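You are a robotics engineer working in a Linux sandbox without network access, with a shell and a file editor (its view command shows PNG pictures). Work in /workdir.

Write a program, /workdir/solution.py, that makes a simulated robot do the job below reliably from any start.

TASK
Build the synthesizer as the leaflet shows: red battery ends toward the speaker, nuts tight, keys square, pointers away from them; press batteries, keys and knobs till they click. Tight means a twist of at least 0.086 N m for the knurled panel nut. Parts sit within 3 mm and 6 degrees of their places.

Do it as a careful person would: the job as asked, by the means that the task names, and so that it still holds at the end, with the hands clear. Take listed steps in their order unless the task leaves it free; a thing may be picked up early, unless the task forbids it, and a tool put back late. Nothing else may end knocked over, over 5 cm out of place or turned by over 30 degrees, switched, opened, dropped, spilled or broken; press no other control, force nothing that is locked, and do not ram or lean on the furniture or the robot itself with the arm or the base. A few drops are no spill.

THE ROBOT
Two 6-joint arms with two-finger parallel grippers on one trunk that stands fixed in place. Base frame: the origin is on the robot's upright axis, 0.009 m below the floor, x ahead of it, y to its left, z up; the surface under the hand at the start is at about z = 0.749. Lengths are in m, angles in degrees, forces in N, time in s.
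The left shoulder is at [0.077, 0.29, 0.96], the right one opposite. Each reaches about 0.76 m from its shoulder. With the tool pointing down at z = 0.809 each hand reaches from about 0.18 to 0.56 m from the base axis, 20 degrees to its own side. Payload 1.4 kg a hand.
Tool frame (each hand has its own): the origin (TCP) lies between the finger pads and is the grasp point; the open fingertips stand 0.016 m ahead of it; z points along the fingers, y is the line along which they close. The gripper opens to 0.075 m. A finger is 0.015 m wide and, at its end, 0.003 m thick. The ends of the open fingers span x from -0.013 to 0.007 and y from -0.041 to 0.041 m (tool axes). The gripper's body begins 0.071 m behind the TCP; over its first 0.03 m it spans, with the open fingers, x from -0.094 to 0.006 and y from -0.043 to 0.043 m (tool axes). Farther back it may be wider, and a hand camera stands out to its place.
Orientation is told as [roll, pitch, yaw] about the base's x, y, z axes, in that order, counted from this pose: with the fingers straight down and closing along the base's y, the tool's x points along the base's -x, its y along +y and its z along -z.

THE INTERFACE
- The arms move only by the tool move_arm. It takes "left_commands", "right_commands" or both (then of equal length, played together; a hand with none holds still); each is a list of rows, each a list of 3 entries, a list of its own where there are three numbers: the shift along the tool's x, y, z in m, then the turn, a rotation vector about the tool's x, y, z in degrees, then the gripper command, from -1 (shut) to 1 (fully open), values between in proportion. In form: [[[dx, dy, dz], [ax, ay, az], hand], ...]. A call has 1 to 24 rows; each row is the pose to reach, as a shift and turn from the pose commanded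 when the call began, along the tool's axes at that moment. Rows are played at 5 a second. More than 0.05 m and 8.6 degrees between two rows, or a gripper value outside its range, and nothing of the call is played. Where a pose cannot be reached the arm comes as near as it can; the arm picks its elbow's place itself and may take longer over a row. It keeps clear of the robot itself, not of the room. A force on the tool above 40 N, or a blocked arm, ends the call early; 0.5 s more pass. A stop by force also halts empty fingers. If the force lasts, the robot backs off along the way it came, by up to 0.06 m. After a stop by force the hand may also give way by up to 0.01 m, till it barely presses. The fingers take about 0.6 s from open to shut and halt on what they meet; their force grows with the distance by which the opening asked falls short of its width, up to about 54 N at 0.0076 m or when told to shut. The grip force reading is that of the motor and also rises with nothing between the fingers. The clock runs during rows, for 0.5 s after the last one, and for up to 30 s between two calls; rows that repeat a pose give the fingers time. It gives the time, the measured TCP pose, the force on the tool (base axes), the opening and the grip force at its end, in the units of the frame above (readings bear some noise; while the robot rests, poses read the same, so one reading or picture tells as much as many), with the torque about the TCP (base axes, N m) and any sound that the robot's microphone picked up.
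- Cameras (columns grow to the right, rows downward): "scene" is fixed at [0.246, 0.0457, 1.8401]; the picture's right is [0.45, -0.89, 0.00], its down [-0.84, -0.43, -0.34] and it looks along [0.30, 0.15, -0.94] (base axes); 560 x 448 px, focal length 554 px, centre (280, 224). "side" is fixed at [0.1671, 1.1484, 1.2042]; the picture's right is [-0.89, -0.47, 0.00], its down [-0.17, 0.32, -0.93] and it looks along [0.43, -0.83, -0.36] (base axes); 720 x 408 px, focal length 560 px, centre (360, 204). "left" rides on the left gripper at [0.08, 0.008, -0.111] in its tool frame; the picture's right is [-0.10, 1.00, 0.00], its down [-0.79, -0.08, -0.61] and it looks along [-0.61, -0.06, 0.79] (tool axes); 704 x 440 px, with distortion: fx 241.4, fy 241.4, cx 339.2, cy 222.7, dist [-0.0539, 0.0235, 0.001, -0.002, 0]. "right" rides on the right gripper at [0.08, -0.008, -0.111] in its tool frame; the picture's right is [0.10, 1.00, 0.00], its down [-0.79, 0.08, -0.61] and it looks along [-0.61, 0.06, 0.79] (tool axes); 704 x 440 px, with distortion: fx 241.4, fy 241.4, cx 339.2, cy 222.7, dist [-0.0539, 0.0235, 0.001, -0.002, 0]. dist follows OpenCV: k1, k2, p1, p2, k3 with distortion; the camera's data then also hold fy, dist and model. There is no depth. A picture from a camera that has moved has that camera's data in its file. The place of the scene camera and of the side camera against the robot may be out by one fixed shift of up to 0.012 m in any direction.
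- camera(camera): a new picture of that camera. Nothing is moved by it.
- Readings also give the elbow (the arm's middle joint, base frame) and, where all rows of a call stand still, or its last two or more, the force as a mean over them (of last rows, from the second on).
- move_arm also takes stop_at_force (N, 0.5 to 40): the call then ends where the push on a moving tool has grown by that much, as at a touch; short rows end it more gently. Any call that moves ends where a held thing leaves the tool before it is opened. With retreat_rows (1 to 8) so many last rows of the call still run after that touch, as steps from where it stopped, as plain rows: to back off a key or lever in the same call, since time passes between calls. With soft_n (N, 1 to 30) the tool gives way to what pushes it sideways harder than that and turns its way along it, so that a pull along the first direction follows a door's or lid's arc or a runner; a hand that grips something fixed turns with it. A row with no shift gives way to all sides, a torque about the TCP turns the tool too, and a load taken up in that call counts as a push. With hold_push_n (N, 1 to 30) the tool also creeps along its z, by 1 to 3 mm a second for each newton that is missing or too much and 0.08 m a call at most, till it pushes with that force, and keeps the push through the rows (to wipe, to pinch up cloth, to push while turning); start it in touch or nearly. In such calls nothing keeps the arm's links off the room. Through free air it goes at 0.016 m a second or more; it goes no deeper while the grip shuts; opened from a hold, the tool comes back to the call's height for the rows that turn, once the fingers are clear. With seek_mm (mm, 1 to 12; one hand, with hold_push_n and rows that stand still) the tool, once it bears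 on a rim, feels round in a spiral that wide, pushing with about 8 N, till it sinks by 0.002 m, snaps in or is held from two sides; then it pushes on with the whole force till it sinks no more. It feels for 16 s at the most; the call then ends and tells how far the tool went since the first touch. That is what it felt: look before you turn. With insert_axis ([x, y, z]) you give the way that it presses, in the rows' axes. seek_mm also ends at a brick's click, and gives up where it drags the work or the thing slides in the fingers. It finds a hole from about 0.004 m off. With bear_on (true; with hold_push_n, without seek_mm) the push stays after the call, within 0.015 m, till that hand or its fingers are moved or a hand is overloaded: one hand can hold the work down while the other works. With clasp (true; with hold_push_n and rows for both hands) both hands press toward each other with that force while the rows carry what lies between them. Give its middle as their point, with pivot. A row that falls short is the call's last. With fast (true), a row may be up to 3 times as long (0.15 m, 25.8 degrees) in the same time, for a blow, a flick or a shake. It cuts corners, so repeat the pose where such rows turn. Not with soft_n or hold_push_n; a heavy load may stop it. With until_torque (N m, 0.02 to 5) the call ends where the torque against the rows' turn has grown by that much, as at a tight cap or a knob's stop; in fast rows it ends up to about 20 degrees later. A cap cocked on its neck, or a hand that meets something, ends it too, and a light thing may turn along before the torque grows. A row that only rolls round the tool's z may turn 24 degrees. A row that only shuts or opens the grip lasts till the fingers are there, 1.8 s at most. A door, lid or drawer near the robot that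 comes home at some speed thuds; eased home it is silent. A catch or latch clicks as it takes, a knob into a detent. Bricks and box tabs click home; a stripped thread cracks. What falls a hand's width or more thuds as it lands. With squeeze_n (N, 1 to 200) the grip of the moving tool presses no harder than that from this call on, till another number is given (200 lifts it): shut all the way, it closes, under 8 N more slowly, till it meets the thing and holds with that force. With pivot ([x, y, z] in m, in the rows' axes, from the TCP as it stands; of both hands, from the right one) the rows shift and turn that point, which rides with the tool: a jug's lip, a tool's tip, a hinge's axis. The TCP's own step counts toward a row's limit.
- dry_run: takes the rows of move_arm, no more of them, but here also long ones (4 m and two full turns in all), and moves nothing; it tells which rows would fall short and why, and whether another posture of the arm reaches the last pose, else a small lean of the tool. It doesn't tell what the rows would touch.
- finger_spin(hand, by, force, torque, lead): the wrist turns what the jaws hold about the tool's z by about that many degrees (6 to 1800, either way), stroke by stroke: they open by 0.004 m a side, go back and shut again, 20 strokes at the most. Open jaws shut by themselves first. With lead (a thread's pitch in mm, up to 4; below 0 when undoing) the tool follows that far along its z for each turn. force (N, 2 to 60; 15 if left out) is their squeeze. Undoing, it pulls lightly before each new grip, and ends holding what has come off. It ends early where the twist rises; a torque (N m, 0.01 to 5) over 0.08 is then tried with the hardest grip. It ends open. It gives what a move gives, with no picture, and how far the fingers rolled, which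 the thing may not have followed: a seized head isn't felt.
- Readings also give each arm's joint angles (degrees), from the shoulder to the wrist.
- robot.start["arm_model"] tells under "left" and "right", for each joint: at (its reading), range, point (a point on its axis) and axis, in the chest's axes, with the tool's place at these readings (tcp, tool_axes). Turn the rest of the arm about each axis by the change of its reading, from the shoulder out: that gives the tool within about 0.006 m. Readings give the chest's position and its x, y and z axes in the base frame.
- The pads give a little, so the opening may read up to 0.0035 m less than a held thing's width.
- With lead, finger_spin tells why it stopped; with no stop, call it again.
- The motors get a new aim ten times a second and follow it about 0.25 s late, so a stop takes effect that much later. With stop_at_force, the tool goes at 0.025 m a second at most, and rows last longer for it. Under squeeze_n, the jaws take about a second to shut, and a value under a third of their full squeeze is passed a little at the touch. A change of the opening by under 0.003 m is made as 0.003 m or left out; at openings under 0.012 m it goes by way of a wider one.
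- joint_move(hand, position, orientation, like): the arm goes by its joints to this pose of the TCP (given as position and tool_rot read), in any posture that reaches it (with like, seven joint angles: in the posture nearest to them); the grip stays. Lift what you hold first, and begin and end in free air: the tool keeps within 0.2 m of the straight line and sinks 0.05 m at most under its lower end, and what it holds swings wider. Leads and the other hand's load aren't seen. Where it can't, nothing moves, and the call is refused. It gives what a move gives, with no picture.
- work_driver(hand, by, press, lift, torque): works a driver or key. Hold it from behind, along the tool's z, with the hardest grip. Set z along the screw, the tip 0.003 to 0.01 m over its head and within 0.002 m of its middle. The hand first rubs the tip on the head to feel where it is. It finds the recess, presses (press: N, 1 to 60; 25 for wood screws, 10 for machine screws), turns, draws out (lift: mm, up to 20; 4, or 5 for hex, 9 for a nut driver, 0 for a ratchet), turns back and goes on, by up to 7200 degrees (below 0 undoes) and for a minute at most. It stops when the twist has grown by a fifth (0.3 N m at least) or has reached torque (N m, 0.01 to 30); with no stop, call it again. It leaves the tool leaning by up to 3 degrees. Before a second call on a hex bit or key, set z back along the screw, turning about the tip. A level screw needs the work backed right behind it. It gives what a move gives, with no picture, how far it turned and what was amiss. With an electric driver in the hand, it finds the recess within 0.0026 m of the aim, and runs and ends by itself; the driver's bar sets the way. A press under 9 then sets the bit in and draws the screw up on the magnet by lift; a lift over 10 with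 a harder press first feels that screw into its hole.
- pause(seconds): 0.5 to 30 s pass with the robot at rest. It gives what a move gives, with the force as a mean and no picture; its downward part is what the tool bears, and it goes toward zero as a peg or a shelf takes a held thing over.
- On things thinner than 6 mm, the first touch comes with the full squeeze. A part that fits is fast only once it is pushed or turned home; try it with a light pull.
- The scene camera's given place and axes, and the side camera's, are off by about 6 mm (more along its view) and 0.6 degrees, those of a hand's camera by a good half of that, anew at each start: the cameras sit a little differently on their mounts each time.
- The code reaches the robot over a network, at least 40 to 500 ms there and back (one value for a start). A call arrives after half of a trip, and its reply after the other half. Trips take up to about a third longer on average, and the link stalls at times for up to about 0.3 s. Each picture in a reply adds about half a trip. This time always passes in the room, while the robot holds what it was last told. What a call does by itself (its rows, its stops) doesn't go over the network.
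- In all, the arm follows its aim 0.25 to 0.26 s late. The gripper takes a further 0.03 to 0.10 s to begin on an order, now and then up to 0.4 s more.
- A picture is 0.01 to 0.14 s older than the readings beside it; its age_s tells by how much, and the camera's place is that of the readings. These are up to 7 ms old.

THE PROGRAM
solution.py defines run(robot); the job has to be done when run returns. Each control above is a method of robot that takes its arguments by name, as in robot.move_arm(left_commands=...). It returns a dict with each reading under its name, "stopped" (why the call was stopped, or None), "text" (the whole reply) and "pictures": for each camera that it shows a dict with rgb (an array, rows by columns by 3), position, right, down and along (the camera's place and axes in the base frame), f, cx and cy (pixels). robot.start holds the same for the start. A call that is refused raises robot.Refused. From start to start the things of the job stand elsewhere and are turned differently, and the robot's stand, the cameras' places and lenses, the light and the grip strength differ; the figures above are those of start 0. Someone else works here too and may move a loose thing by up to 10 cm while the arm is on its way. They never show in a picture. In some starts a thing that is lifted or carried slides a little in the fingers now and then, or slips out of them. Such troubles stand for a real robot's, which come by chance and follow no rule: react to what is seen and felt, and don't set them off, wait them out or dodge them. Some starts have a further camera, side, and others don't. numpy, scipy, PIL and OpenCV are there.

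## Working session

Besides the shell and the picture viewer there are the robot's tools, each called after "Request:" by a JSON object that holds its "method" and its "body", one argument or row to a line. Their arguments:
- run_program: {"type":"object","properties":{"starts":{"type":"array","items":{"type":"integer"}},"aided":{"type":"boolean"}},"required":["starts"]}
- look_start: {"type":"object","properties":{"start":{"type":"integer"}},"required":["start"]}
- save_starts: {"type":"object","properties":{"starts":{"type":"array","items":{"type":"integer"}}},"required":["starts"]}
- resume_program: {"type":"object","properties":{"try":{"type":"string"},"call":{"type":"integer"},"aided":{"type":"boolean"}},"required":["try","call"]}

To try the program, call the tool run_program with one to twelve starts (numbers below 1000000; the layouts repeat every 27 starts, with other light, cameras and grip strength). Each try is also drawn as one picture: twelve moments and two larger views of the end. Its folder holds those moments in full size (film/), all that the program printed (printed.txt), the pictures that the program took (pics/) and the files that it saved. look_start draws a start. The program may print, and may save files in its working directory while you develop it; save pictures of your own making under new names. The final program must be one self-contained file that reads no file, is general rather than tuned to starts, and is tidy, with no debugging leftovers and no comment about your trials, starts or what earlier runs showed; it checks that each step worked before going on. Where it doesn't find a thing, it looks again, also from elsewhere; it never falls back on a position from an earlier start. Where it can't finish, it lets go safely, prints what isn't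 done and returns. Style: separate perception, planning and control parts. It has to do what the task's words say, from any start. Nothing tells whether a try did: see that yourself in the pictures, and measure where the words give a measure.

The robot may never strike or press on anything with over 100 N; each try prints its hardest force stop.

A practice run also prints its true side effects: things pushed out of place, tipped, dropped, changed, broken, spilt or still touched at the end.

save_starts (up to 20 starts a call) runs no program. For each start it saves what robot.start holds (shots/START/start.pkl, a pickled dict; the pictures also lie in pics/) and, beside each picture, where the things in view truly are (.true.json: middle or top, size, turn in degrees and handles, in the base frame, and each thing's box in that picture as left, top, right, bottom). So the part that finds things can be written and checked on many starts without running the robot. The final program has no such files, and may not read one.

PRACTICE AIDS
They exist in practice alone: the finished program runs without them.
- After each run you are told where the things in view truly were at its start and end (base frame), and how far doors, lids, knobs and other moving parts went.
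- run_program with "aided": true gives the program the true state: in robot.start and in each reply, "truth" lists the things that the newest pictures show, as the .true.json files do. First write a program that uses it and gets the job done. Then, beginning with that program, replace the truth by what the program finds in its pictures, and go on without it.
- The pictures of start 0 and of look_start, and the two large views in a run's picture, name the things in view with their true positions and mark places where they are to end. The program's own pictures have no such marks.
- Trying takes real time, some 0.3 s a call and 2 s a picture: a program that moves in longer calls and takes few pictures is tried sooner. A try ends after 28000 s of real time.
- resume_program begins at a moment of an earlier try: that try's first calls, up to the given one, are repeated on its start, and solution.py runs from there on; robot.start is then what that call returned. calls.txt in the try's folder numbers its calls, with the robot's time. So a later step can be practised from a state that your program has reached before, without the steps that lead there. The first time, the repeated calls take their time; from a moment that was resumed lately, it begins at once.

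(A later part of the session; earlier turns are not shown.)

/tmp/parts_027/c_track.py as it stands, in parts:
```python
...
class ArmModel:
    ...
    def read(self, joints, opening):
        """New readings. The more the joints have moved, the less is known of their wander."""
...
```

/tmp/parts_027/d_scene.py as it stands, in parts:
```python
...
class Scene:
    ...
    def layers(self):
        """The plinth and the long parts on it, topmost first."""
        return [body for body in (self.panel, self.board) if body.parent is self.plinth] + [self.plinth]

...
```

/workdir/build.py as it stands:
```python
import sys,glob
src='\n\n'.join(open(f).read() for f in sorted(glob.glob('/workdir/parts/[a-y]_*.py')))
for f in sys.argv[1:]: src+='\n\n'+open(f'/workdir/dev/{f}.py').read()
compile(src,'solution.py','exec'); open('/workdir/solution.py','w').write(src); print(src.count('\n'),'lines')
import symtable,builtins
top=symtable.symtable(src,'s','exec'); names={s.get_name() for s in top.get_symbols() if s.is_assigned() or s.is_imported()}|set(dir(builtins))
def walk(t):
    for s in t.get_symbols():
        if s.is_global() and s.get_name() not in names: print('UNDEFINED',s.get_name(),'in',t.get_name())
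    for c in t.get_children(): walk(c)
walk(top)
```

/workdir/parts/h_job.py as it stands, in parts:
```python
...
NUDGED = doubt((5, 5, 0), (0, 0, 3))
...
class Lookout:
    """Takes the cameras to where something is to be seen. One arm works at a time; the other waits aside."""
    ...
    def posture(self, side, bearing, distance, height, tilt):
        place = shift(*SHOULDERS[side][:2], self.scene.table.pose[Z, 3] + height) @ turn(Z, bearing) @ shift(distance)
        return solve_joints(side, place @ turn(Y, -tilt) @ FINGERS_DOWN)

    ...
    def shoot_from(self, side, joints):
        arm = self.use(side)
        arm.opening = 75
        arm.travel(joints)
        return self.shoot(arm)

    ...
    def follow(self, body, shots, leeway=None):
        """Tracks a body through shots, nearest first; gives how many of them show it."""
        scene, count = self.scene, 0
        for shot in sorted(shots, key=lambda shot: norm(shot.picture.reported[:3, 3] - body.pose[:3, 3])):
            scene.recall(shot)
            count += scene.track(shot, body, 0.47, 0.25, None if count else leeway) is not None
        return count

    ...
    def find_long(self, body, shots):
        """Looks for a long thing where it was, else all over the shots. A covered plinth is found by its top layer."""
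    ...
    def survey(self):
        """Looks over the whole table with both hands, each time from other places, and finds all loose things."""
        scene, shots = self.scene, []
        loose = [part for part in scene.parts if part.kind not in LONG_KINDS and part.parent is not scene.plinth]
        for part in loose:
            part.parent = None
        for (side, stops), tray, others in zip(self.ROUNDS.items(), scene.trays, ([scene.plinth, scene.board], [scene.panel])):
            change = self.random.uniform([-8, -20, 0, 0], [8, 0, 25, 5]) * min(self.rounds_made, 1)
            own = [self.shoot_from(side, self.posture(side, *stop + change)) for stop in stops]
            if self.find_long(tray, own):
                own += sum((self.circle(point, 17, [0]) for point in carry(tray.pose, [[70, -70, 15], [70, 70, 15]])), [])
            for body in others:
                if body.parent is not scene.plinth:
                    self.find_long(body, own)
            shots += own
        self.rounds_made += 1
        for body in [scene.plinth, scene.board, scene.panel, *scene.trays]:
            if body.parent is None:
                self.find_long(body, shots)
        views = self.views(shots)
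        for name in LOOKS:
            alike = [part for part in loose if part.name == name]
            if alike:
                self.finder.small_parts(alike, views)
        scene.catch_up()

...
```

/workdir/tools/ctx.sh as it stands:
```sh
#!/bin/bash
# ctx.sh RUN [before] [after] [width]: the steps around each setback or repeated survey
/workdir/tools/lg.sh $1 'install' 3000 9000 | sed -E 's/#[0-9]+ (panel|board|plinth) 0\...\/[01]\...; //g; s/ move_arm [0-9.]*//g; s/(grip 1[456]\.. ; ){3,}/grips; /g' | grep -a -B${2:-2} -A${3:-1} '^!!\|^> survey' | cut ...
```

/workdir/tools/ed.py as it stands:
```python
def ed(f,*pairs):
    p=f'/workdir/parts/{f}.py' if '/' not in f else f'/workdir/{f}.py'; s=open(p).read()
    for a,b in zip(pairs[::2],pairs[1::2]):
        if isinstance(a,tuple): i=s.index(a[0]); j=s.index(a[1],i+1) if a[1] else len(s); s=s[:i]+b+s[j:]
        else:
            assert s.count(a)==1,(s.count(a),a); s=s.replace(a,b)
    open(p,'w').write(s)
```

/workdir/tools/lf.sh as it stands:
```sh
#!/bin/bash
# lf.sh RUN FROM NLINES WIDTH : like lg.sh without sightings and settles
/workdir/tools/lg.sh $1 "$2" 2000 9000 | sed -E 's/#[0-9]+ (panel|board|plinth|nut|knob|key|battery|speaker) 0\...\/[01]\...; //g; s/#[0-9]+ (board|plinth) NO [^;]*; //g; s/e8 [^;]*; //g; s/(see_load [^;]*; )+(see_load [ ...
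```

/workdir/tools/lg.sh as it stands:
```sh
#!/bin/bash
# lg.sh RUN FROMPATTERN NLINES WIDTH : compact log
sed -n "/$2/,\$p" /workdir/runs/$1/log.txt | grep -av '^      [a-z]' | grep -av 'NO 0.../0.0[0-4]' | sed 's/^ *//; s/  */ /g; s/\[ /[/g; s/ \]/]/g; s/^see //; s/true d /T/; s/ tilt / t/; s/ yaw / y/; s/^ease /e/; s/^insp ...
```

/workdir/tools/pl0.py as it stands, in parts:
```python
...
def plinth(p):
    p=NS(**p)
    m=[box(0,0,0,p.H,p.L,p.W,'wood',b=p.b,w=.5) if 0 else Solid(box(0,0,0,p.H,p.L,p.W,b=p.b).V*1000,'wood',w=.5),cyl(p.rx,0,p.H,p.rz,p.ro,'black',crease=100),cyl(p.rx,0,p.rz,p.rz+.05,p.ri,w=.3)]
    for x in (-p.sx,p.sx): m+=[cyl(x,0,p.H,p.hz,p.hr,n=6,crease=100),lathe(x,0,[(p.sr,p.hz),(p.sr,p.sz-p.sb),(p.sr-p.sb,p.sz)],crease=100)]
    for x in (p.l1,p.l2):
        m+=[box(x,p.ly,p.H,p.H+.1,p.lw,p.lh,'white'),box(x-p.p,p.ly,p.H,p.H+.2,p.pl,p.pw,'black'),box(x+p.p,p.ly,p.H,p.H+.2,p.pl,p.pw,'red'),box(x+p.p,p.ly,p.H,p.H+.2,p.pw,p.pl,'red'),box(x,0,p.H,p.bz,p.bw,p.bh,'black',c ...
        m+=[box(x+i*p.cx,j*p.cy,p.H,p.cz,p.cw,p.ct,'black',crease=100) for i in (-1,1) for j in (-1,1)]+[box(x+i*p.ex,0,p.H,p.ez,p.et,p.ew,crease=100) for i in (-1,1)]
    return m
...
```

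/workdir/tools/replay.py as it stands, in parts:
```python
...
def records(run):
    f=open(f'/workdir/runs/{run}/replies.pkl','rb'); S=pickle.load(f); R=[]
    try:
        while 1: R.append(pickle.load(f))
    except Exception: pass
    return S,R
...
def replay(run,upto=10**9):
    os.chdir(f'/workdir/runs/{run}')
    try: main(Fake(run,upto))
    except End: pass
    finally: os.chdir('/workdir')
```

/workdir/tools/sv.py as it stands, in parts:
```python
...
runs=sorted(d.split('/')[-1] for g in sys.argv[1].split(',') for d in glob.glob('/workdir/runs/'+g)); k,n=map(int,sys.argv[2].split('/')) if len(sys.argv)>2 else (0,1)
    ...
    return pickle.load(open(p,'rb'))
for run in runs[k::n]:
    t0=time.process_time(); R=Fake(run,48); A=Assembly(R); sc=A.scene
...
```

```bash
cd /workdir && cat tools/replay.py | head -40; cat > /tmp/k.py <<'E'
exec(open('/workdir/tools/replay.py').read())
S,R=records('028_start121')
for n,r in enumerate(R,1):
    if 685<=n and r[0]=='camera' and (n<760 or n>915):
        T=r[2].get('truth') or []
        P=[t for t in T if 'panel' in t['name'] and 'nut' not in t['name']]
        ks=[(t['name'],np.round(np.multiply(t['centre'],1000),1).tolist(),t['yaw'],t['tilt'],np.round(np.multiply(t['size'],1000),1).tolist()) for t in T if 'key' in t['name'] and t['centre'][2]>0.78]
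        if ks: print(n,[round(p['centre'][2]*1000,1) for p in P],ks[:2])
    if 690<=n<=702 and r[0]!='camera': print(n,r[2]['left_position'],r[2]['left_wrist_force'],r[2].get('heard'))
E
python /tmp/k.py
```

```text
exec(open('/workdir/tools/lib.py').read())
def records(run):
    f=open(f'/workdir/runs/{run}/replies.pkl','rb'); S=pickle.load(f); R=[]
    try:
        while 1: R.append(pickle.load(f))
    except Exception: pass
    return S,R
def decode(r): return {**r,'pictures':{c:{**p,'rgb':cv2.imdecode(p['rgb'],1)} for c,p in r['pictures'].items()}}
class End(BaseException): pass
class Fake:
    class Refused(Exception): pass
    def __init__(s,run,upto=10**9): s.start,s.R=records(run); s.R=s.R[:upto]; s.n=0; s.last=s.start
    def __getattr__(s,name):
        def call(**kw):
            while name=='camera' and s.n<len(s.R) and s.R[s.n][0]!='camera': s.n+=1
            if s.n>=len(s.R): raise End
            if name!='camera' and s.R[s.n][0]=='camera': return s.last
            r=s.R[s.n][2]; s.n+=1
            if isinstance(r,str): raise s.Refused(r)
            if name!='camera': s.last=r
            return decode(r)
        return call
def dev(*names):
    for n in names: exec(compile(open(f'/workdir/dev/{n}.py').read(),n,'exec'),globals())
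def replay(run,upto=10**9):
    os.chdir(f'/workdir/runs/{run}')
    try: main(Fake(run,upto))
    except End: pass
    finally: os.chdir('/workdir')
685 [790.0] [('key cap', [304.0, 316.0, 816.0], 179.0, 0, [18.0, 18.0, 13.0])]
688 [790.0] [('key cap', [304.0, 315.0, 817.0], 178.0, 1, [18.0, 18.0, 13.0])]
690 [0.3069, 0.314, 0.8087] [0.4, 0.5, 8.3] None
691 [0.3071, 0.3144, 0.808] [0.4, 1.2, 15.1] None
692 [0.3073, 0.3138, 0.8071] [-1.4, 1.5, 20.3] None
693 [0.305, 0.3147, 0.8107] [0.3, 0.4, -0.9] None
694 [0.3046, 0.3158, 0.8115] [0.1, -0.3, 0.6] None
695 [0.3038, 0.3151, 0.8412] [0.2, -0.5, -1.5] None
696 [790.0] [('key cap', [305.0, 315.0, 802.0], 179.0, 0, [18.0, 18.0, 13.0])]
697 [0.3068, 0.314, 0.8491] [1.9, -0.1, 0.2] None
698 [790.0] [('key cap', [305.0, 315.0, 802.0], 179.0, 0, [18.0, 18.0, 13.0])]
699 [0.3056, 0.3147, 0.8306] [-0.5, -0.4, 0.9] None
700 [0.3065, 0.3138, 0.8237] [-1.8, 0.1, 1.5] snap
701 [0.3064, 0.3136, 0.824] [-1.0, 0.6, -0.8] None
702 [0.3047, 0.3137, 0.8551] [0.3, 1.3, -1.0] None
704 [790.0] [('key cap', [305.0, 315.0, 802.0], 179.0, 0, [18.0, 18.0, 13.0])]
706 [790.0] [('key cap', [305.0, 315.0, 802.0], 179.0, 0, [18.0, 18.0, 13.0])]
708 [790.0] [('key cap', [305.0, 315.0, 802.0], 179.0, 0, [18.0, 18.0, 13.0])]
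710 [790.0] [('key cap', [305.0, 315.0, 802.0], 179.0, 0, [18.0, 18.0, 13.0])]
713 [790.0] [('key cap', [305.0, 315.0, 802.0], 179.0, 0, [18.0, 18.0, 13.0])]
720 [790.0] [('key cap', [305.0, 315.0, 802.0], 179.0, 0, [18.0, 18.0, 13.0]), ('key cap', [323.0, 2.0, 785.0], 151.0, 1, [18.0, 18.0, 13.0])]
725 [790.0] [('key cap', [305.0, 315.0, 802.0], 179.0, 0, [18.0, 18.0, 13.0])]
727 [790.0] [('key cap', [305.0, 315.0, 802.0], 179.0, 0, [18.0, 18.0, 13.0])]
729 [790.0] [('key cap', [305.0, 315.0, 802.0], 179.0, 0, [18.0, 18.0, 13.0])]
731 [790.0] [('key cap', [305.0, 315.0, 802.0], 179.0, 0, [18.0, 18.0, 13.0])]
735 [790.0] [('key cap', [305.0, 315.0, 802.0], 179.0, 0, [18.0, 18.0, 13.0])]
740 [790.0] [('key cap', [305.0, 315.0, 802.0], 179.0, 0, [18.0, 18.0, 13.0]), ('key cap', [303.0, 273.0, 840.0], 179.0, 1, [18.0, 18.0, 13.0])]
743 [790.0] [('key cap', [305.0, 315.0, 802.0], 179.0, 0, [18.0, 18.0, 13.0]), ('key cap', [304.0, 275.0, 817.0], 179.0, 1, [18.0, 18.0, 13.0])]
751 [790.0] [('key cap', [305.0, 315.0, 802.0], 179.0, 0, [18.0, 18.0, 13.0]), ('key cap', [304.0, 275.0, 800.0], 179.0, 0, [18.0, 18.0, 13.0])]
753 [790.0] [('key cap', [305.0, 315.0, 802.0], 179.0, 0, [18.0, 18.0, 13.0]), ('key cap', [304.0, 275.0, 800.0], 179.0, 0, [18.0, 18.0, 13.0])]
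755 [790.0] [('key cap', [305.0, 315.0, 802.0], 179.0, 0, [18.0, 18.0, 13.0]), ('key cap', [304.0, 275.0, 800.0], 179.0, 0, [18.0, 18.0, 13.0])]
919 [790.0] [('key cap', [305.0, 315.0, 802.0], 179.0, 0, [18.0, 18.0, 13.0]), ('key cap', [304.0, 275.0, 800.0], 179.0, 0, [18.0, 18.0, 13.0])]
921 [790.0] [('key cap', [305.0, 315.0, 802.0], 179.0, 0, [18.0, 18.0, 13.0]), ('key cap', [304.0, 275.0, 800.0], 179.0, 0, [18.0, 18.0, 13.0])]
923 [790.0] [('key cap', [305.0, 315.0, 802.0], 179.0, 0, [18.0, 18.0, 13.0]), ('key cap', [304.0, 275.0, 800.0], 179.0, 0, [18.0, 18.0, 13.0])]
925 [790.0] [('key cap', [305.0, 315.0, 802.0], 179.0, 0, [18.0, 18.0, 13.0]), ('key cap', [304.0, 275.0, 800.0], 179.0, 0, [18.0, 18.0, 13.0])]
```

```bash
cd /workdir && tools/ctx.sh 028_start124 3 3 420
```

```text
> inspect key #896 t2412; sight key 0 0.44@278,-71,t90 0.25@346,-67,t49; in table [278.9 -67.3 60.4] [-79.7 1.2 0.9][T[-10.1 4.7 0.] y-148.7 t90]; 
> pick key Move(0.3 right w18 t0 x0 final to [278. -61. 808.] -90) #902 t2423; #904 key 0.53/1.00; #907 key 0.41/1.00; grip 17.9 ; 
> fit key Move(0.3 right w18 t0 x0 final to [278. -61. 808.] -90) #910 t2452; #912 panel NO 0.08/0.54; #912 board NO 0.21/0.11; #912 plinth NO 0.26/0.19; 
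!! fit Displaced the plinth isn't where it was #912; 
> lay key Move(0.0 right w18 t0 x0 relay to [281. -68. 805.] -84) #913 t2457; #915 key NO 0.21/0.39; see_load False [0.4 0. -0.4 0. 0.2 0.]; e5 [-5.5 -10.7 1.4] ; 
> bring_plinth 60 #918 t2467; 
> inspect plinth #918 t2467; long_thing False front panel in None [284. 109.9 51.6] [96. 0. 0.]; 
> survey #924 t2477; long_thing True front panel in table [290.8 3.6 53.9] [-95.2 1.1 -0.9]; sight key 0 0.47@724,304,t0 0.25@346,589,t0; survey ; in table [292. 2.6 0.] [-94.8 0. 0.][T[-11. 1.6 2.5] y0.2 t0]; 
> inspect key #973 t2577; sight key 0 0.46@718,309,t0 0.43@722,280,t0; in table [718.1 309.4 6.] [23.5 0.1 0.][T[422.1 227.4 -54.5] y-152.5 t0]; 
> pick key Move(15.9 left w15 t45 x-8 relay to [448. -204. 759.] -60) #981 t2597; #983 key NO 0.09/1.00; 
!! pick Setback the key isn't where it was #983; 
> inspect key #985 t2605; sight key 0 0.31@763,309,t90 0.29@730,305,t90; sight key 51 0.17@730,305,t90; 
> survey #991 t2616; sight key 0 0.37@634,-245,t64 0.31@621,-19,t0; sight key 51 0.61@272,-92,t90 0.32@257,-121,t0; survey ; sight key 0 0.50@272,-91,t90 0.07@352,-53,t90; in table [271.9 -91.3 63.9] [-0.3 89.8 -97.3][T[-11.1 1.7 3.5] y-53.3 t90]; 
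> pick key Move(5.1 right w18 t60 x-10 relay to [448. -204. 759.] 60) #1038 t2709; #1040 key 0.69/0.87; #1042 key 0.67/1.00; grip 17.2 ; 
> lay key Move(5.1 right w18 t60 x-10 relay to [448. -204. 759.] 60) #1045 t2728; #1047 key 0.70/0.35; see_load True [1. 0. -0.8 0. 0.6 0.]; e5 [1.3 0.1 -0.1] ; 
> inspect key #1050 t2740; sight key 0 0.75@449,-204,t0; in table [448.8 -204.3 14.2] [-29.4 0.1 -0.2][T[-11.2 1.7 2.8] y89.6 t0]; 
```

```bash
cd /workdir && python build.py log job verdict && (timeout 560 python tools/sv.py '02[6789]*' 0/2 long > /tmp/sv0.txt 2>&1 & timeout 560 python tools/sv.py '02[6789]*' 1/2 long > /tmp/sv1.txt 2>&1; wait); sort -n /tmp/sv0.txt /tmp/sv1.txt
```

```text
2346 lines
44 [ 0.6 -1.6] [2. 1. 1.] sy 0.7 12s
53 [4.1 0.2] [ 9. -1. -1.] sy 0.7 10s
71 [-1.1 -2. ] [ 1. -0. -0.] sy 0.7 12s
75 [-4.4 -5.3] [9. 2. 5.] sy 0.7 14s
76 [-1.7 -2.9] [-6.  0.  3.] sy 0.7 15s
80 [3.8 0.1] [10. -0. -1.] sy 0.7 10s
82 [-0.9 -2.5] [-9.  4.  3.] sy 0.6 10s
90 [ 0. -0.] [ 8. -4. -0.] sy 0.7 16s
98 [ 0.1 -1.6] [ 2. -1.  0.] sy 0.7 10s
107 [ 3.8 -0.2] [ 9. -3. -3.] sy 0.7 13s
108 [-1.5 -1.3] [10. -3. -5.] sy 0.7 13s
109 [-1.4 -3.6] [-8.  2.  2.] sy 0.7 10s
110 [4.9 0.3] [ 2. -3.  1.] sy 0.9 13s
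111 [ 0.6 -3.9] [12. -4. -4.] sy 0.7 19s
112 [ 2.9 -2.2] [16. -5.  4.] sy 0.7 14s
113 [-3.5 -5.2] [ 2. -5.  3.] sy 0.8 14s
114 [ 3.3 -0.1] [-21.  -1.   6.] sy 0.9 15s
115 [ 2.8 -0.1] [ 0. -6. -2.] sy 0.7 11s
116 [ 1.9 -1.2] [-4.  3.  4.] sy 0.6 21s
117 [2.5 0.1] [14. -5.  1.] sy 0.7 13s
118 [ 6.3 -3.6] [ 9. -9.  1.] sy 0.8 19s front panel 7
119 [-18.7  19.5] [-18.  16. -17.] sy 2.6 15s front panel 27
120 [-1.  -5.8] [5. 2. 9.] sy 0.8 15s
121 [ 1.8 -0.1] [-4. -2. -1.] sy 0.7 13s
122 [-11.2  -7.2] [ 3. -2. -2.] sy 0.9 12s front panel 13
123 [ 0.4 -3.8] [ 0.  5. -1.] sy 0.7 11s
124 [1.6 3.1] [ -7.   1. -12.] sy 0.7 13s
125 [ 0.1 -1.5] [-1.  1. -0.] sy 0.7 11s
126 [ 1.8 -2.2] [ 3. -4.  3.] sy 0.6 18s
127 [ 1.  -3.9] [13. -2.  4.] sy 0.6 14s
128 [-1.3  0.8] [19. -7. -9.] sy 0.9 20s
129 [-2.6 -4.8] [12.  1. -1.] sy 0.8 20s
130 [ 0.  -0.1] [-4.  2.  1.] sy 0.7 17s
131 [ 1.8 -1.2] [-5.  3.  6.] sy 0.6 14s
132 [-0.1 -2. ] [5. 4. 4.] sy 0.7 24s
133 [-2.2 -3.9] [ 8. -5.  0.] sy 0.7 14s
134 [ 4.3 -0.2] [10. -2. -4.] sy 0.7 28s
135 [-1.6  0.4] [ 8.  0. -7.] sy 0.8 14s
136 [-0.8 -2.6] [-8.  4.  3.] sy 0.6 10s
137 [ 3.8 -1.8] [-2. -4.  0.] sy 0.7 15s
146 [-5.7  1.9] [13. -0.  2.] sy 0.9 14s
149 [-2.4 -5.1] [13. -5. -5.] sy 0.7 11s
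```

```bash
cd /workdir && cat tools/lib.py | head -30; cat tools/bore.py tools/bore2.py; (timeout 570 python tools/sv.py '02[89]*' 0/2 > /tmp/sv0.txt 2>&1 & timeout 570 python tools/sv.py '02[89]*' 1/2 > /tmp/sv1.txt 2>&1; wait); sort -n /tmp/sv0.txt /tmp/sv1.txt
```

```text
import os; os.environ['OPENBLAS_NUM_THREADS']='1'
import sys,glob,pickle,time,json; sys.path[:0]=['/workdir/tools']
for _f in sorted(glob.glob('/workdir/parts/[a-y]_*.py')): exec(compile(open(_f).read(),_f,'exec'))
from mont import mont; import truth
cv2.setNumThreads(1); np.set_printoptions(precision=2,suppress=True,linewidth=170)
Picture.rgb=property(lambda s:s.smooth.clip(0,255).astype(np.uint8))
def draw(sc,shot,s=2,bodies=None,crop=None):
    im=cv2.resize(shot.picture.rgb,None,fx=s,fy=s,interpolation=cv2.INTER_CUBIC); C=inv(sc.cameras[shot.side].pose); U=[]
    for b in bodies or sc.trays+sc.parts:
        if b.parent is None: continue
        o=Outline(shot.picture,b.shape,C@b.pose,sc.placed(inv(C),b),3/s)
        if len(o.points): u=((o.in_picture(C@b.pose)[0]+.5)*s).astype(int); im[u[:,1],u[:,0]]=(255,0,255); U.append(u)
    if crop and U: u=np.vstack(U); a=np.maximum(u.min(0)-crop,0); e=u.max(0)+crop; im=im[a[1]:e[1],a[0]:e[0]]
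    return im
def tpose(t):
    T=shift(*np.multiply(t['centre'],1000))@turn(Z,t['yaw']); k=t['name'].split()[-1]
    return T@{'plinth':shift(z=-33),'board':shift(z=-12),'panel':shift(z=-1.5)}.get(k,np.eye(4))
def chips(sc,views,shape,place,n=3,size=96,mm=22,without=None,dots=True):
    V=[v for v in views if v.picture.shows(carry(inv(v.camera),place[:3,3])).all()]; V=sorted(V,key=lambda v:norm(v.camera[:3,3]-place[:3,3]))[:n]; out=[]
    for p,c in V:
        view=inv(c)@place; u=p.project(view[:3,3]); s=size/2/(mm*p.focal/view[2,3]); M=np.array([[s,0,size/2-s*u[0]],[0,s,size/2-s*u[1]]])
        im=cv2.warpAffine(p.rgb,M,(size,size),flags=cv2.INTER_CUBIC); o=Outline(p,shape,view,sc.placed(c,without),4/s)
        if len(o.points) and dots: q=np.clip(np.rint(o.in_picture(view)[0]*s+M[:,2]),0,size-1).astype(int); im[q[:,1],q[:,0]]=(255,0,255)
        out.append(im)
    return np.hstack(out+[np.zeros((size,size,3),np.uint8)]*(n-len(out)))
# collects lying or upturned knobs and keys with their three views -> /tmp/bore.pkl
exec(open('/workdir/tools/st.py').read().split("if __name__")[0])
import re,glob
out=[]
for d in sorted(glob.glob('/workdir/runs/*/states.pkl')):
    run=d.split('/')[-2]; txt=open(d.replace('states.pkl','log.txt'),errors='ignore').read()
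    cases=[]
    for blk in re.finditer(r'^> inspect ([a-z ]*(?:knob|key)) .*?^> \w+ .*?#(\d+)',txt,re.S|re.M):
        m=re.search(r'sight [a-z ]+ 0 (0\.\d\d)@(-?\d+),(-?\d+),t(\d+)',blk.group(0))
        if m and int(m.group(4))>60 and float(m.group(1))>0.45: cases.append((blk.group(1).strip(),int(blk.group(2)),float(m.group(2)),float(m.group(3))))
    if not cases: continue
    r=Run(run)
    for name,n,x,y in cases[:3]:
        try:
            ns=[k for k in r.S if k<=n][-3:]; r.at([k for k in r.S if k>n][0]); sc=r.sc; S=[r.shot(k) for k in ns]
            part=min([b for b in sc.parts if b.name==name],key=lambda b:norm(b.pose[:2,3]-[x,y]))
            Lk=Lookout(None,sc,Planner(sc)); V=Lk.views(S); near=part.pose[:3,3]; par=part.parent; part.parent=None
            Lk.finder.oriented=lambda part,views,place: place
            F=sorted(Lk.finder.sightings(part,V,1,near,0 if near[2]-sc.table.pose[2,3]<40 else 51),key=lambda s:-s.score)[0]; part.parent=par
            out.append((run,n,name,F.place,V,chips(sc,V,part.shape,F.place,size=110,mm=16,without=part,dots=0)))
        except Exception as e: print(run,n,e)
pickle.dump([(a,b,c,d,[(v.picture.__dict__,v.camera) for v in V],ch) for a,b,c,d,V,ch in out],open('/tmp/bore.pkl','wb'))
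mont([o[-1] for o in out],'/tmp/a.png',5,1,[str(i) for i in range(len(out))])
print(len(out))
exec(open('/workdir/tools/lib.py').read())
D=pickle.load(open('/tmp/bore.pkl','rb')); B=Belief(); F=Finder(None)
for i,(run,n,name,place,V,ch) in enumerate(D):
    views=[]
    for d,c in V: p=Picture.__new__(Picture); p.__dict__.update(d); views.append(View(p,c))
    views=nearest_views(views,place[:3,3])
    part=Body(B,name,key_shape() if name=='key' else knob_shape(name.split()[0])); s=''
    for end in (place,place@turn(X,180)):
        w=[round(float(w),2) for w,_ in F.circles(views,end,(1,),6)]
        s+=f' | w{str(w):20} bore {F.bore(views,end,part):+.2f}'+(f' stripe {F.stripe(views,end,part).max():+.2f}' if name!='key' else '')
    print(f'{i:2} {name[:5]:5}',s)
118 [ 6.3 -3.6] [ 9. -9.  1.] sy 0.8 42s front panel 7 nut 10 nut 9 key 9 key 8 key 8 key 7
119 [-18.7  19.5] [-18.  16. -17.] sy 2.6 65s front panel 27 nut 605 nut 235 red knob 23 yellow knob? green knob 632 key 25 key 25 key 26 key 143 key 400
120 [-1.  -5.8] [5. 2. 9.] sy 0.8 29s
121 [ 1.8 -0.1] [-4. -2. -1.] sy 0.7 33s
122 [-11.2  -7.2] [ 3. -2. -2.] sy 0.9 75s speaker 516 front panel 13 nut 8 nut 13 red knob 7 green knob 9 key 13 key 13 key 13 key 586
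123 [ 0.4 -3.8] [ 0.  5. -1.] sy 0.7 37s nut 182
124 [1.6 3.1] [ -7.   1. -12.] sy 0.7 36s
125 [ 0.1 -1.5] [-1.  1. -0.] sy 0.7 30s
126 [ 1.8 -2.2] [ 3. -4.  3.] sy 0.6 35s
127 [ 1.  -3.9] [13. -2.  4.] sy 0.6 33s
128 [-1.3  0.8] [19. -7. -9.] sy 0.9 38s
129 [-2.6 -4.8] [12.  1. -1.] sy 0.8 42s
130 [ 0.  -0.1] [-4.  2.  1.] sy 0.7 36s
131 [ 1.8 -1.2] [-5.  3.  6.] sy 0.6 35s
132 [-0.1 -2. ] [5. 4. 4.] sy 0.7 44s
133 [-2.2 -3.9] [ 8. -5.  0.] sy 0.7 35s red knob 7
134 [ 4.3 -0.2] [10. -2. -4.] sy 0.7 49s
135 [-1.6  0.4] [ 8.  0. -7.] sy 0.8 36s
136 [-0.8 -2.6] [-8.  4.  3.] sy 0.6 33s nut 136
137 [ 3.8 -1.8] [-2. -4.  0.] sy 0.7 35s
146 [-5.7  1.9] [13. -0.  2.] sy 0.9 47s battery 12 red knob 210 key 10
149 [-2.4 -5.1] [13. -5. -5.] sy 0.7 34s
```

```bash
cd /workdir && cp -r parts /tmp/parts_028 && python - <<'E'
exec(open('tools/ed.py').read())
ed('h_job','''            if self.find_long(tray, own):
''','''            if scene.plinth.parent:
                self.follow(scene.layers()[0], own, NUDGED)
            if self.find_long(tray, own):
''')
E
(timeout 560 python tools/sv.py '02[6789]*' 0/2 long > /tmp/sv0.txt 2>&1 & timeout 560 python tools/sv.py '02[6789]*' 1/2 long > /tmp/sv1.txt 2>&1; wait); sort -n /tmp/sv0.txt /tmp/sv1.txt | paste - - | column -t -s$'\t'
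```

```text
bash: column: command not found
```

```bash
cd /workdir && sort -n /tmp/sv0.txt /tmp/sv1.txt | paste - - 
```

```text
                                     ~~~~~~~~~~~~~~~~~~~~~~~~~~~~~~~~~~~~~~~~~~~~~~^^^^^^^^^^	                                  ~~~~~~~~~~~~~~~~^^
                ~~~~~~~~~~~^^^^^^^^^^^^^^^^	            ~~~~~~~~~~~~~~~^^^^^^^^^^^^^^^^^^^^^^^^^^^^^^^^^^^^^^^^
           ~~~^^^^^^^^^^^^^^^^^^^^^^^^^^^^^^^^^^^^^^^^^^^^^^^^^^^^^^^^^^^^^^^^^^^^^^^^^^^^^^^^^^^^^^^^^^^^^^^^	           ~~~~~~~~~~^^^^^
    own += sum((self.circle(point, 17, [0]) for point in carry(tray.pose, [[70, -70, 15], [70, 70, 15]])), [])	    own += sum((self.circle(point, 17, [0]) for point in carry(tray.pose, [[70, -70, 15], [70, 70, 15]])), [])
    return [self.shoot_from(side, self.arms[side].joints_for(tool)) for cost, tool in tools if np.isfinite(cost)]	    return self.shoot(arm)
    shot = self.scene.shot(arm.side, self.robot.camera(camera=arm.side)["pictures"][arm.side])	    try: A.lookout.spread_arms(); A.lookout.survey()
  File "/workdir/parts/h_job.py", line 121, in <genexpr>	  File "/workdir/parts/h_job.py", line 121, in survey
  File "/workdir/parts/h_job.py", line 45, in shoot	  File "/workdir/parts/h_job.py", line 56, in shoot_from
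  File "/workdir/parts/h_job.py", line 62, in circle	  File "/workdir/tools/sv.py", line 13, in <module>
KeyError: 'left'	Traceback (most recent call last):
44 [ 1.  -1.4] [ 0. -0.  3.] sy 0.7 12s	53 [ 5.1 -0.2] [ 9. -3. -0.] sy 0.7 10s
71 [-0.8 -1.6] [0. 1. 0.] sy 0.7 12s	75 [-2.5 -4.2] [10.  3.  6.] sy 0.7 13s
76 [-2.2 -2.4] [-9. -1.  6.] sy 0.7 14s	80 [ 3.4 -0.4] [ 9. -2. -1.] sy 0.7 10s
82 [-0.2 -2.4] [-8.  5.  4.] sy 0.6 10s	90 [2.6 1. ] [11. -6. -1.] sy 0.6 16s
98 [-0.1 -1.6] [1. 0. 1.] sy 0.7 9s	107 [ 4.6 -0.6] [ 9. -4. -4.] sy 0.7 13s
108 [-2.2 -1.5] [ 8. -4. -3.] sy 0.7 13s	109 [-0.2 -2.4] [-8.  4.  4.] sy 0.6 10s
111 [-0.4 -2.8] [12. -1. -6.] sy 0.7 18s	113 [ 1.4 -0.7] [3. 3. 3.] sy 0.6 13s
115 [ 0.9 -1.1] [-4. -5.  2.] sy 0.7 12s	117 [ 2.5 -0.2] [11. -7. -0.] sy 0.7 12s
119 [ 0.4 -1.5] [16. -2. -2.] sy 0.7 14s	121 [ 0.8 -0.2] [-7. -3.  5.] sy 0.7 13s
123 [3.6 0.8] [ 3.  5. -5.] sy 0.6 10s	125 [ 0.1 -1.5] [ 0.  0. -2.] sy 0.7 10s
127 [ 0.8 -2. ] [14.  3.  1.] sy 0.6 13s	129 [-2.1 -4.3] [11.  3.  2.] sy 0.7 18s
131 [ 1.7 -1.2] [-5.  3.  6.] sy 0.6 13s	133 [-2.  -2.1] [ 8. -2.  0.] sy 0.6 14s
135 [-3.  -1.8] [ 6. -3.  1.] sy 0.7 13s	137 [ 3.3 -0. ] [-3. -0.  2.] sy 0.6 14s
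149 [-2.  -4.6] [11. -5. -5.] sy 0.6 11s	
```

```bash
cd /workdir && python - <<'E'
exec(open('tools/ed.py').read())
ed('tools/sv','''for run in runs[k::n]:''','''def _circle(self,*a):
    R=self.robot; nx=[r for r in R.R[R.n:] if r[0]=='camera']
    if not nx: raise End
    side=nx[0][1]['camera']; return [self.shoot_from(side,self.posture(side,*self.PARKED[side]))]
Lookout.circle=_circle
for run in runs[k::n]:''')
E
(timeout 560 python tools/sv.py '02[6789]*' 0/4 long > /tmp/sv0.txt 2>&1 & timeout 560 python tools/sv.py '02[6789]*' 2/4 long > /tmp/sv2.txt 2>&1; wait); (timeout 560 python tools/sv.py '02[6789]*' 1/4 long > /tmp/sv1.txt 2>&1 & timeout 560 python tools/sv.py '02[6789]*' 3/4 long > /tmp/sv3.txt 2>&1; wait);  sort -n /tmp/sv[0123].txt | paste - - 
```

```text
44 [ 1.  -1.4] [ 0. -0.  3.] sy 0.7 12s	53 [ 5.1 -0.2] [ 9. -3. -0.] sy 0.7 10s
71 [-0.8 -1.6] [0. 1. 0.] sy 0.7 11s	75 [-2.5 -4.2] [10.  3.  6.] sy 0.7 13s
76 [-2.2 -2.4] [-9. -1.  6.] sy 0.7 14s	80 [ 3.4 -0.4] [ 9. -2. -1.] sy 0.7 10s
82 [-0.2 -2.4] [-8.  5.  4.] sy 0.6 10s	90 [2.6 1. ] [11. -6. -1.] sy 0.6 16s
98 [-0.1 -1.6] [1. 0. 1.] sy 0.7 10s	107 [ 4.6 -0.6] [ 9. -4. -4.] sy 0.7 13s
108 [-2.2 -1.5] [ 8. -4. -3.] sy 0.7 13s	109 [-0.2 -2.4] [-8.  4.  4.] sy 0.6 10s
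110 [3.5 0.2] [-4.  1. -1.] sy 0.9 13s	111 [-0.4 -2.8] [12. -1. -6.] sy 0.7 18s
112 [ 1.9 -1.2] [14. -1.  2.] sy 0.6 12s	113 [ 1.4 -0.7] [3. 3. 3.] sy 0.6 13s
114 [ 2.7 -0.3] [-24.   2.   6.] sy 0.9 20s	115 [ 0.9 -1.1] [-4. -5.  2.] sy 0.7 12s
116 [2.2 0.8] [-3.  2.  4.] sy 0.6 19s	117 [ 2.5 -0.2] [11. -7. -0.] sy 0.7 12s
118 [ 2.8 -1.6] [ 2. -3. -2.] sy 0.7 19s	119 [ 0.4 -1.5] [16. -2. -2.] sy 0.7 14s
120 [ 2.9 -2.1] [9. 2. 5.] sy 0.6 14s	121 [ 0.8 -0.2] [-7. -3.  5.] sy 0.7 12s
122 [-2.1 -4.2] [12. -5. -5.] sy 0.7 11s	123 [3.6 0.8] [ 3.  5. -5.] sy 0.6 11s
124 [ 1.8 -0.8] [-11.   4.  -6.] sy 0.7 12s	125 [ 0.1 -1.5] [ 0.  0. -2.] sy 0.7 9s
126 [ 0.9 -1.3] [ 1. -2. -1.] sy 0.6 16s	127 [ 0.8 -2. ] [14.  3.  1.] sy 0.6 13s
128 [ 1.2 -3.2] [ 18.  -4. -10.] sy 0.8 18s	129 [-2.1 -4.3] [11.  3.  2.] sy 0.7 18s
130 [ 0.9 -1.3] [-4. -1.  3.] sy 0.7 15s	131 [ 1.7 -1.2] [-5.  3.  6.] sy 0.6 13s
132 [-0.9 -2.1] [4. 4. 4.] sy 0.6 21s	133 [-2.  -2.1] [ 8. -2.  0.] sy 0.6 15s
134 [ 4.1 -0.3] [ 9. -3. -3.] sy 0.7 28s	135 [-3.  -1.8] [ 6. -3.  1.] sy 0.7 12s
136 [-0.7 -2.3] [-8.  5.  3.] sy 0.6 10s	137 [ 3.3 -0. ] [-3. -0.  2.] sy 0.6 13s
146 [ 0.3 -1.4] [15. -1. -1.] sy 0.6 14s	149 [-2.  -4.6] [11. -5. -5.] sy 0.6 11s
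```

```bash
cd /workdir && (timeout 1200 python tools/sv.py '02[6789]*' 0/2 > /tmp/sv0.txt 2>&1 & timeout 1200 python tools/sv.py '02[6789]*' 1/2 > /tmp/sv1.txt 2>&1; wait); sort -n /tmp/sv0.txt /tmp/sv1.txt | sed -E 's/\[.*sy [0-9.]*//' | grep -v 's$'
```

```text
Still running in the background as job /tmp/bash_jobs.1000/33a434808ced (pid 12677).
```

```bash
cat /tmp/bash_jobs.1000/33a434808ced/stdout; wc -l /tmp/sv0.txt /tmp/sv1.txt
```

```text
90  36s battery?
108  32s battery?
109  30s battery 13
110  29s battery 7
133  32s battery 8
146  30s battery 10
  21 /tmp/sv0.txt
  21 /tmp/sv1.txt
  42 total
```

```bash
cd /workdir && ls runs | tr '\n' ' '; for r in runs/02[67]_start90 runs/02[67]_start108; do echo $r; grep -a "batter" $r/log.txt | head -14 | cut -c1-170; done
```

```text
026_start107 026_start44 026_start53 026_start71 026_start75 026_start76 026_start80 026_start82 026_start90 026_start98 027_start108 027_start109 027_start110 027_start111 027_start112 027_start113 027_start114 027_start115 027_start116 027_start117 028_start118 028_start119 028_start120 028_start121 028_start122 028_start123 028_start124 028_start125 028_start126 028_start127 029_start128 029_start129 029_start130 029_start131 029_start132 029_start133 029_start134 029_start135 029_start136 029_start137 029_start146 029_start149 runs/026_start90
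     sight battery 0 0.59@392,303,t1 0.24@447,515,t1 -0.02@512,-328,t0
     sight battery 14 0.26@689,518,t9 0.09@615,322,t1
      battery in table [391.8 303.5   4.8] [140.3   0.5   0. ] [true d [ 9.8  2.5 -1.8] yaw 0.3 tilt 9]
      battery in None [0. 0. 0.] [0. 0. 0.] 
> install battery  #71 t148
> inspect battery  #71 t148
     sight battery 0 0.62@391,301,t1 0.39@448,515,t1
   inspect  battery in table [391.5 301.1   5.4] [140.    0.9   0. ][true d [ 9.5  0.1 -0.9] yaw -0.0 tilt 9]
> pick battery Move(0.7 left w14 t0 x0 final to [346. 206. 765.] -90) #77 t158
     see #79 battery 0.62/0.90
     see #82 battery 0.64/0.89
> fit battery Move(0.7 left w14 t0 x0 final to [346. 206. 765.] -90) #85 t178
     see #92 battery 0.77/0.49
     see #98 battery 0.79/0.86
runs/027_start108
     sight battery 0 0.62@533,620,t7 0.33@423,566,t1 0.11@625,688,t33
     sight battery 14 0.74@532,618,t8 0.00@667,652,t3
      battery in table [531.9 618.5  17.9] [76.8  7.5  0. ] [true d [ 2.9 -7.5 -0.1] yaw -0.2 tilt 8]
      battery in None [0. 0. 0.] [0. 0. 0.] 
> install battery  #71 t143
> inspect battery  #71 t143
     sight battery 0 0.77@533,621,t6 -0.10@416,572,t0
   inspect  battery in table [533.4 621.4  17.6] [77.4  6.5  0. ][true d [ 4.4 -4.6 -0.1] yaw 0.4 tilt 8]
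> pick battery Move(4.1 left w14 t40 x-6 relay to [424. 324. 756.] -60) #77 t154
     see #79 battery 0.65/0.83
     see #82 battery 0.69/0.83
> lay battery Move(4.1 left w14 t40 x-6 relay to [424. 324. 756.] -60) #85 t172
     see #88 battery 0.85/0.41
> inspect battery  #91 t186
```

```bash
cd /workdir && python tools/st.py 028_start124 977 979 896 900
```

```text
(no output)
```

View /tmp/a.png

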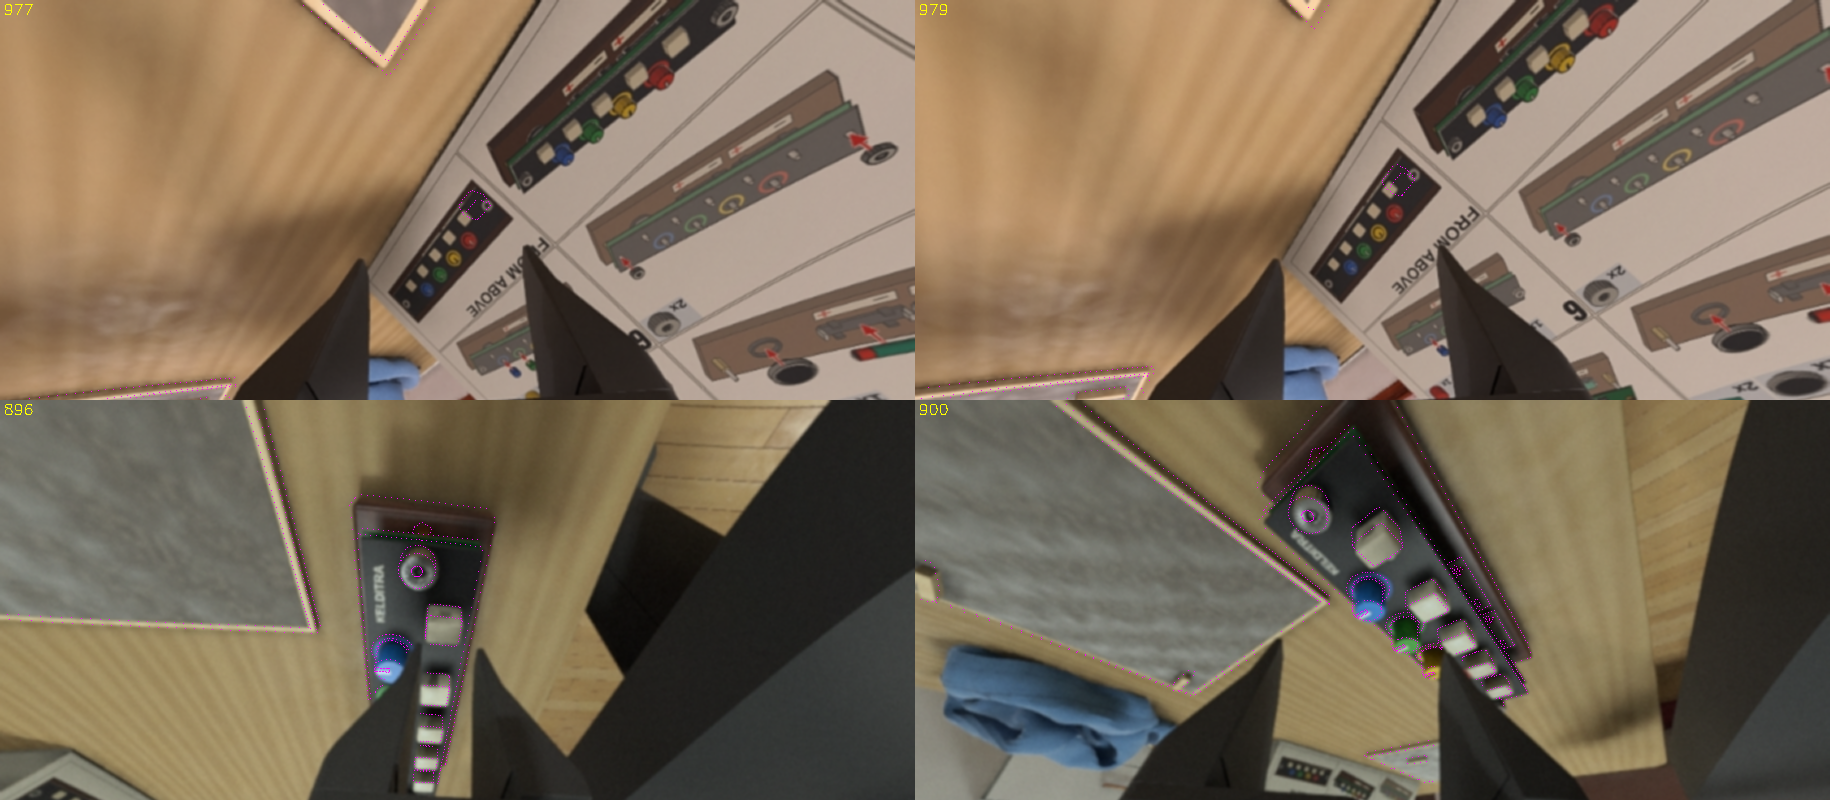

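```bash
cd /workdir && tools/lf.sh 028_start124 'install key' 200 330 | tail -22 | head -12; diff -r parts /tmp/parts_028
```

```text
> pick key Move(1.4 right w18 t10 x0 final to [276. -61. 808.] -180) #829; grip 17.2 ; 
> fit key Move(1.4 right w18 t10 x0 final to [276. -61. 808.] -180) #840; L True [0.2 0.1 -0.8 -0. -0.9 0.2]; e2 [1.7 1. 10.2] o0; rub [1. -0.5 0.3]; rub [1.1 -1.8 0.2]; rub [0.3 -2.3 0.2]; L True [0.1 0.2 -0.8 0. -0.8 0.4]; e2 [1.9 2.1 10.2] o-1.4; rub [1.3 -0.9 0.4]; rub [1.9 -1.8 0.3]; rub [0.4 -3.1 0.3]; L True [0.1 0.1 -0.8
> inspect key #896; sight key 0 0.44@278,-71,t90 0.25@346,-67,t49; in table [278.9 -67.3 60.4] [-79.7 1.2 0.9][T[-10.1 4.7 0.] y-148.7 t90]; 
> pick key Move(0.3 right w18 t0 x0 final) #902; grip 17.9 ; 
> fit key Move(0.3 right w18 t0 x0 final) #910; #912 panel NO 0.08/0.54; 
!! fit Displaced the plinth isn't where it was #912; 
> lay key Move(0.0 right w18 t0 x0 relay to [281. -68. 805.] -84) #913; #915 key NO 0.21/0.39; L False [0.4 0. -0.4 0. 0.2 0.]; e5 [-5.5 -10.7 1.4] ; 
> bring_plinth 60 #918; 
> inspect plinth #918; long_thing False front panel in None [284. 109.9 51.6] [96. 0. 0.]; 
> survey #924; long_thing True front panel in table [290.8 3.6 53.9] [-95.2 1.1 -0.9]; sight key 0 0.47@724,304,t0 0.25@346,589,t0; survey ; in table [292. 2.6 0.] [-94.8 0. 0.][T[-11. 1.6 2.5] y0.2 t0]; 
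> inspect key #973; sight key 0 0.46@718,309,t0 0.43@722,280,t0; in table [718.1 309.4 6.] [23.5 0.1 0.][T[422.1 227.4 -54.5] y-152.5 t0]; 
> pick key Move(15.9 left w15 t45 x-8 relay to [448. -204. 759.] -60) #981; #983 key NO 0.09/1.00; 
diff -r parts/h_job.py /tmp/parts_028/h_job.py
118,119d117
<             if scene.plinth.parent:
<                 self.follow(scene.layers()[0], own, NUDGED)
```

```bash
cd /workdir && awk '/> inspect key  #82/,/> inspect key  #896/' runs/028_start124/log.txt | grep -v "see #.*\(panel\|board\|plinth\)" | cut -c1-170 | (head -14; echo ...; tail -14); python tools/st.py 028_start124 825 827 829 833
```

```text
> inspect key  #823 t2168
     sight key 0 0.43@547,-284,t0 0.31@537,-270,t0
     sight key 51 0.19@537,-270,t0
   inspect  key in table [ 547.4 -284.     6.6] [31.4 -0.1  0.1][true d [-7.6  2.   0.3] yaw -128.6 tilt 90]
   sits False [225.1 270.3 -56.6   0.1   0.  121.1] [true d [-7.6  2.   0.3] yaw -128.6 tilt 90]
> pick key Move(1.4 right w18 t10 x0 final to [276. -61. 808.] -180) #829 t2180
     see #831 key 0.40/1.00
   ease 8 [2.2 0.1 2.4] 
     see #835 key 0.47/1.00
   ease 8 [1.2 0.5 1.7] 
   grip 17.2 
> fit key Move(1.4 right w18 t10 x0 final to [276. -61. 808.] -180) #840 t2212
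     see #846 key 0.64/0.45
   see_load True [ 0.3  0.1 -0.8 -0.1 -0.8  0.5]
...
```

```bash
cd /workdir && cat tools/zoom.py tools/pc.py
```

```text
exec(open('/workdir/tools/st.py').read().split("if __name__")[0])
ims=[];L=[]
for a in sys.argv[1:]:
    if 'start' in a: r=Run(a); continue
    sh=r.at(int(a)); r.sc.recall(sh); ims.append(draw(r.sc,sh,3)[270:720,810:1260]); L.append(a)
mont(ims,'/tmp/a.png',4,1,L)
# pc.py RUN part n... : pick costs with breakdown
exec(open('/workdir/tools/st.py').read().split("if __name__")[0])
for a in sys.argv[1:]:
    if 'start' in a: r=Run(a); continue
    if not a.isdigit(): name=a; continue
    n=min(r.S,key=lambda k:abs(k-int(a))); r.at(n); sc=r.sc; pl=Planner(sc); part=eval('sc.'+name); G=grasps_for(part.kind)
    seat=SEATS[sc.parts.index(part)-1]; m=pl.next_move(part,combine(sc.plinth.pose,seat,SYMMETRIES.get(part.kind,np.eye(4))))
    print(n,part.local[:3,3].round(),round(heading(part.local[:,0])),f'best {m.cost:.1f} {m.side} final {m.final} x{m.grasp.grips[0,3]:.0f} t{180-lean(m.grasp.grips):.0f} goal {m.goal[:3,3].round()}')
    for side in SHOULDERS:
        T=combine(part.pose,G.grips); st=pl.strain(side,T); cr=np.full(len(T),np.inf); ok=np.isfinite(st)
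        if not ok.any(): continue
        cr[ok]=pl.crowding(T[ok],G.opening[ok],None); tot=st+np.minimum(cr,50)+G.cost+((180-lean(T))/45)**2
        for i in list(np.argsort(tot)[:2])+list(np.argsort(tot-np.minimum(cr,50))[:1]): print('    ',side,f'x{G.grips[i,0,3]:.0f} w{G.width[i]:.0f} t{180-lean(T[i]):.0f} strain {st[i]:.1f} crowd {cr[i]:.1f} own {G.cost[i]:.1f}',sc.arms[side].reading_for(T[i]).round())
```

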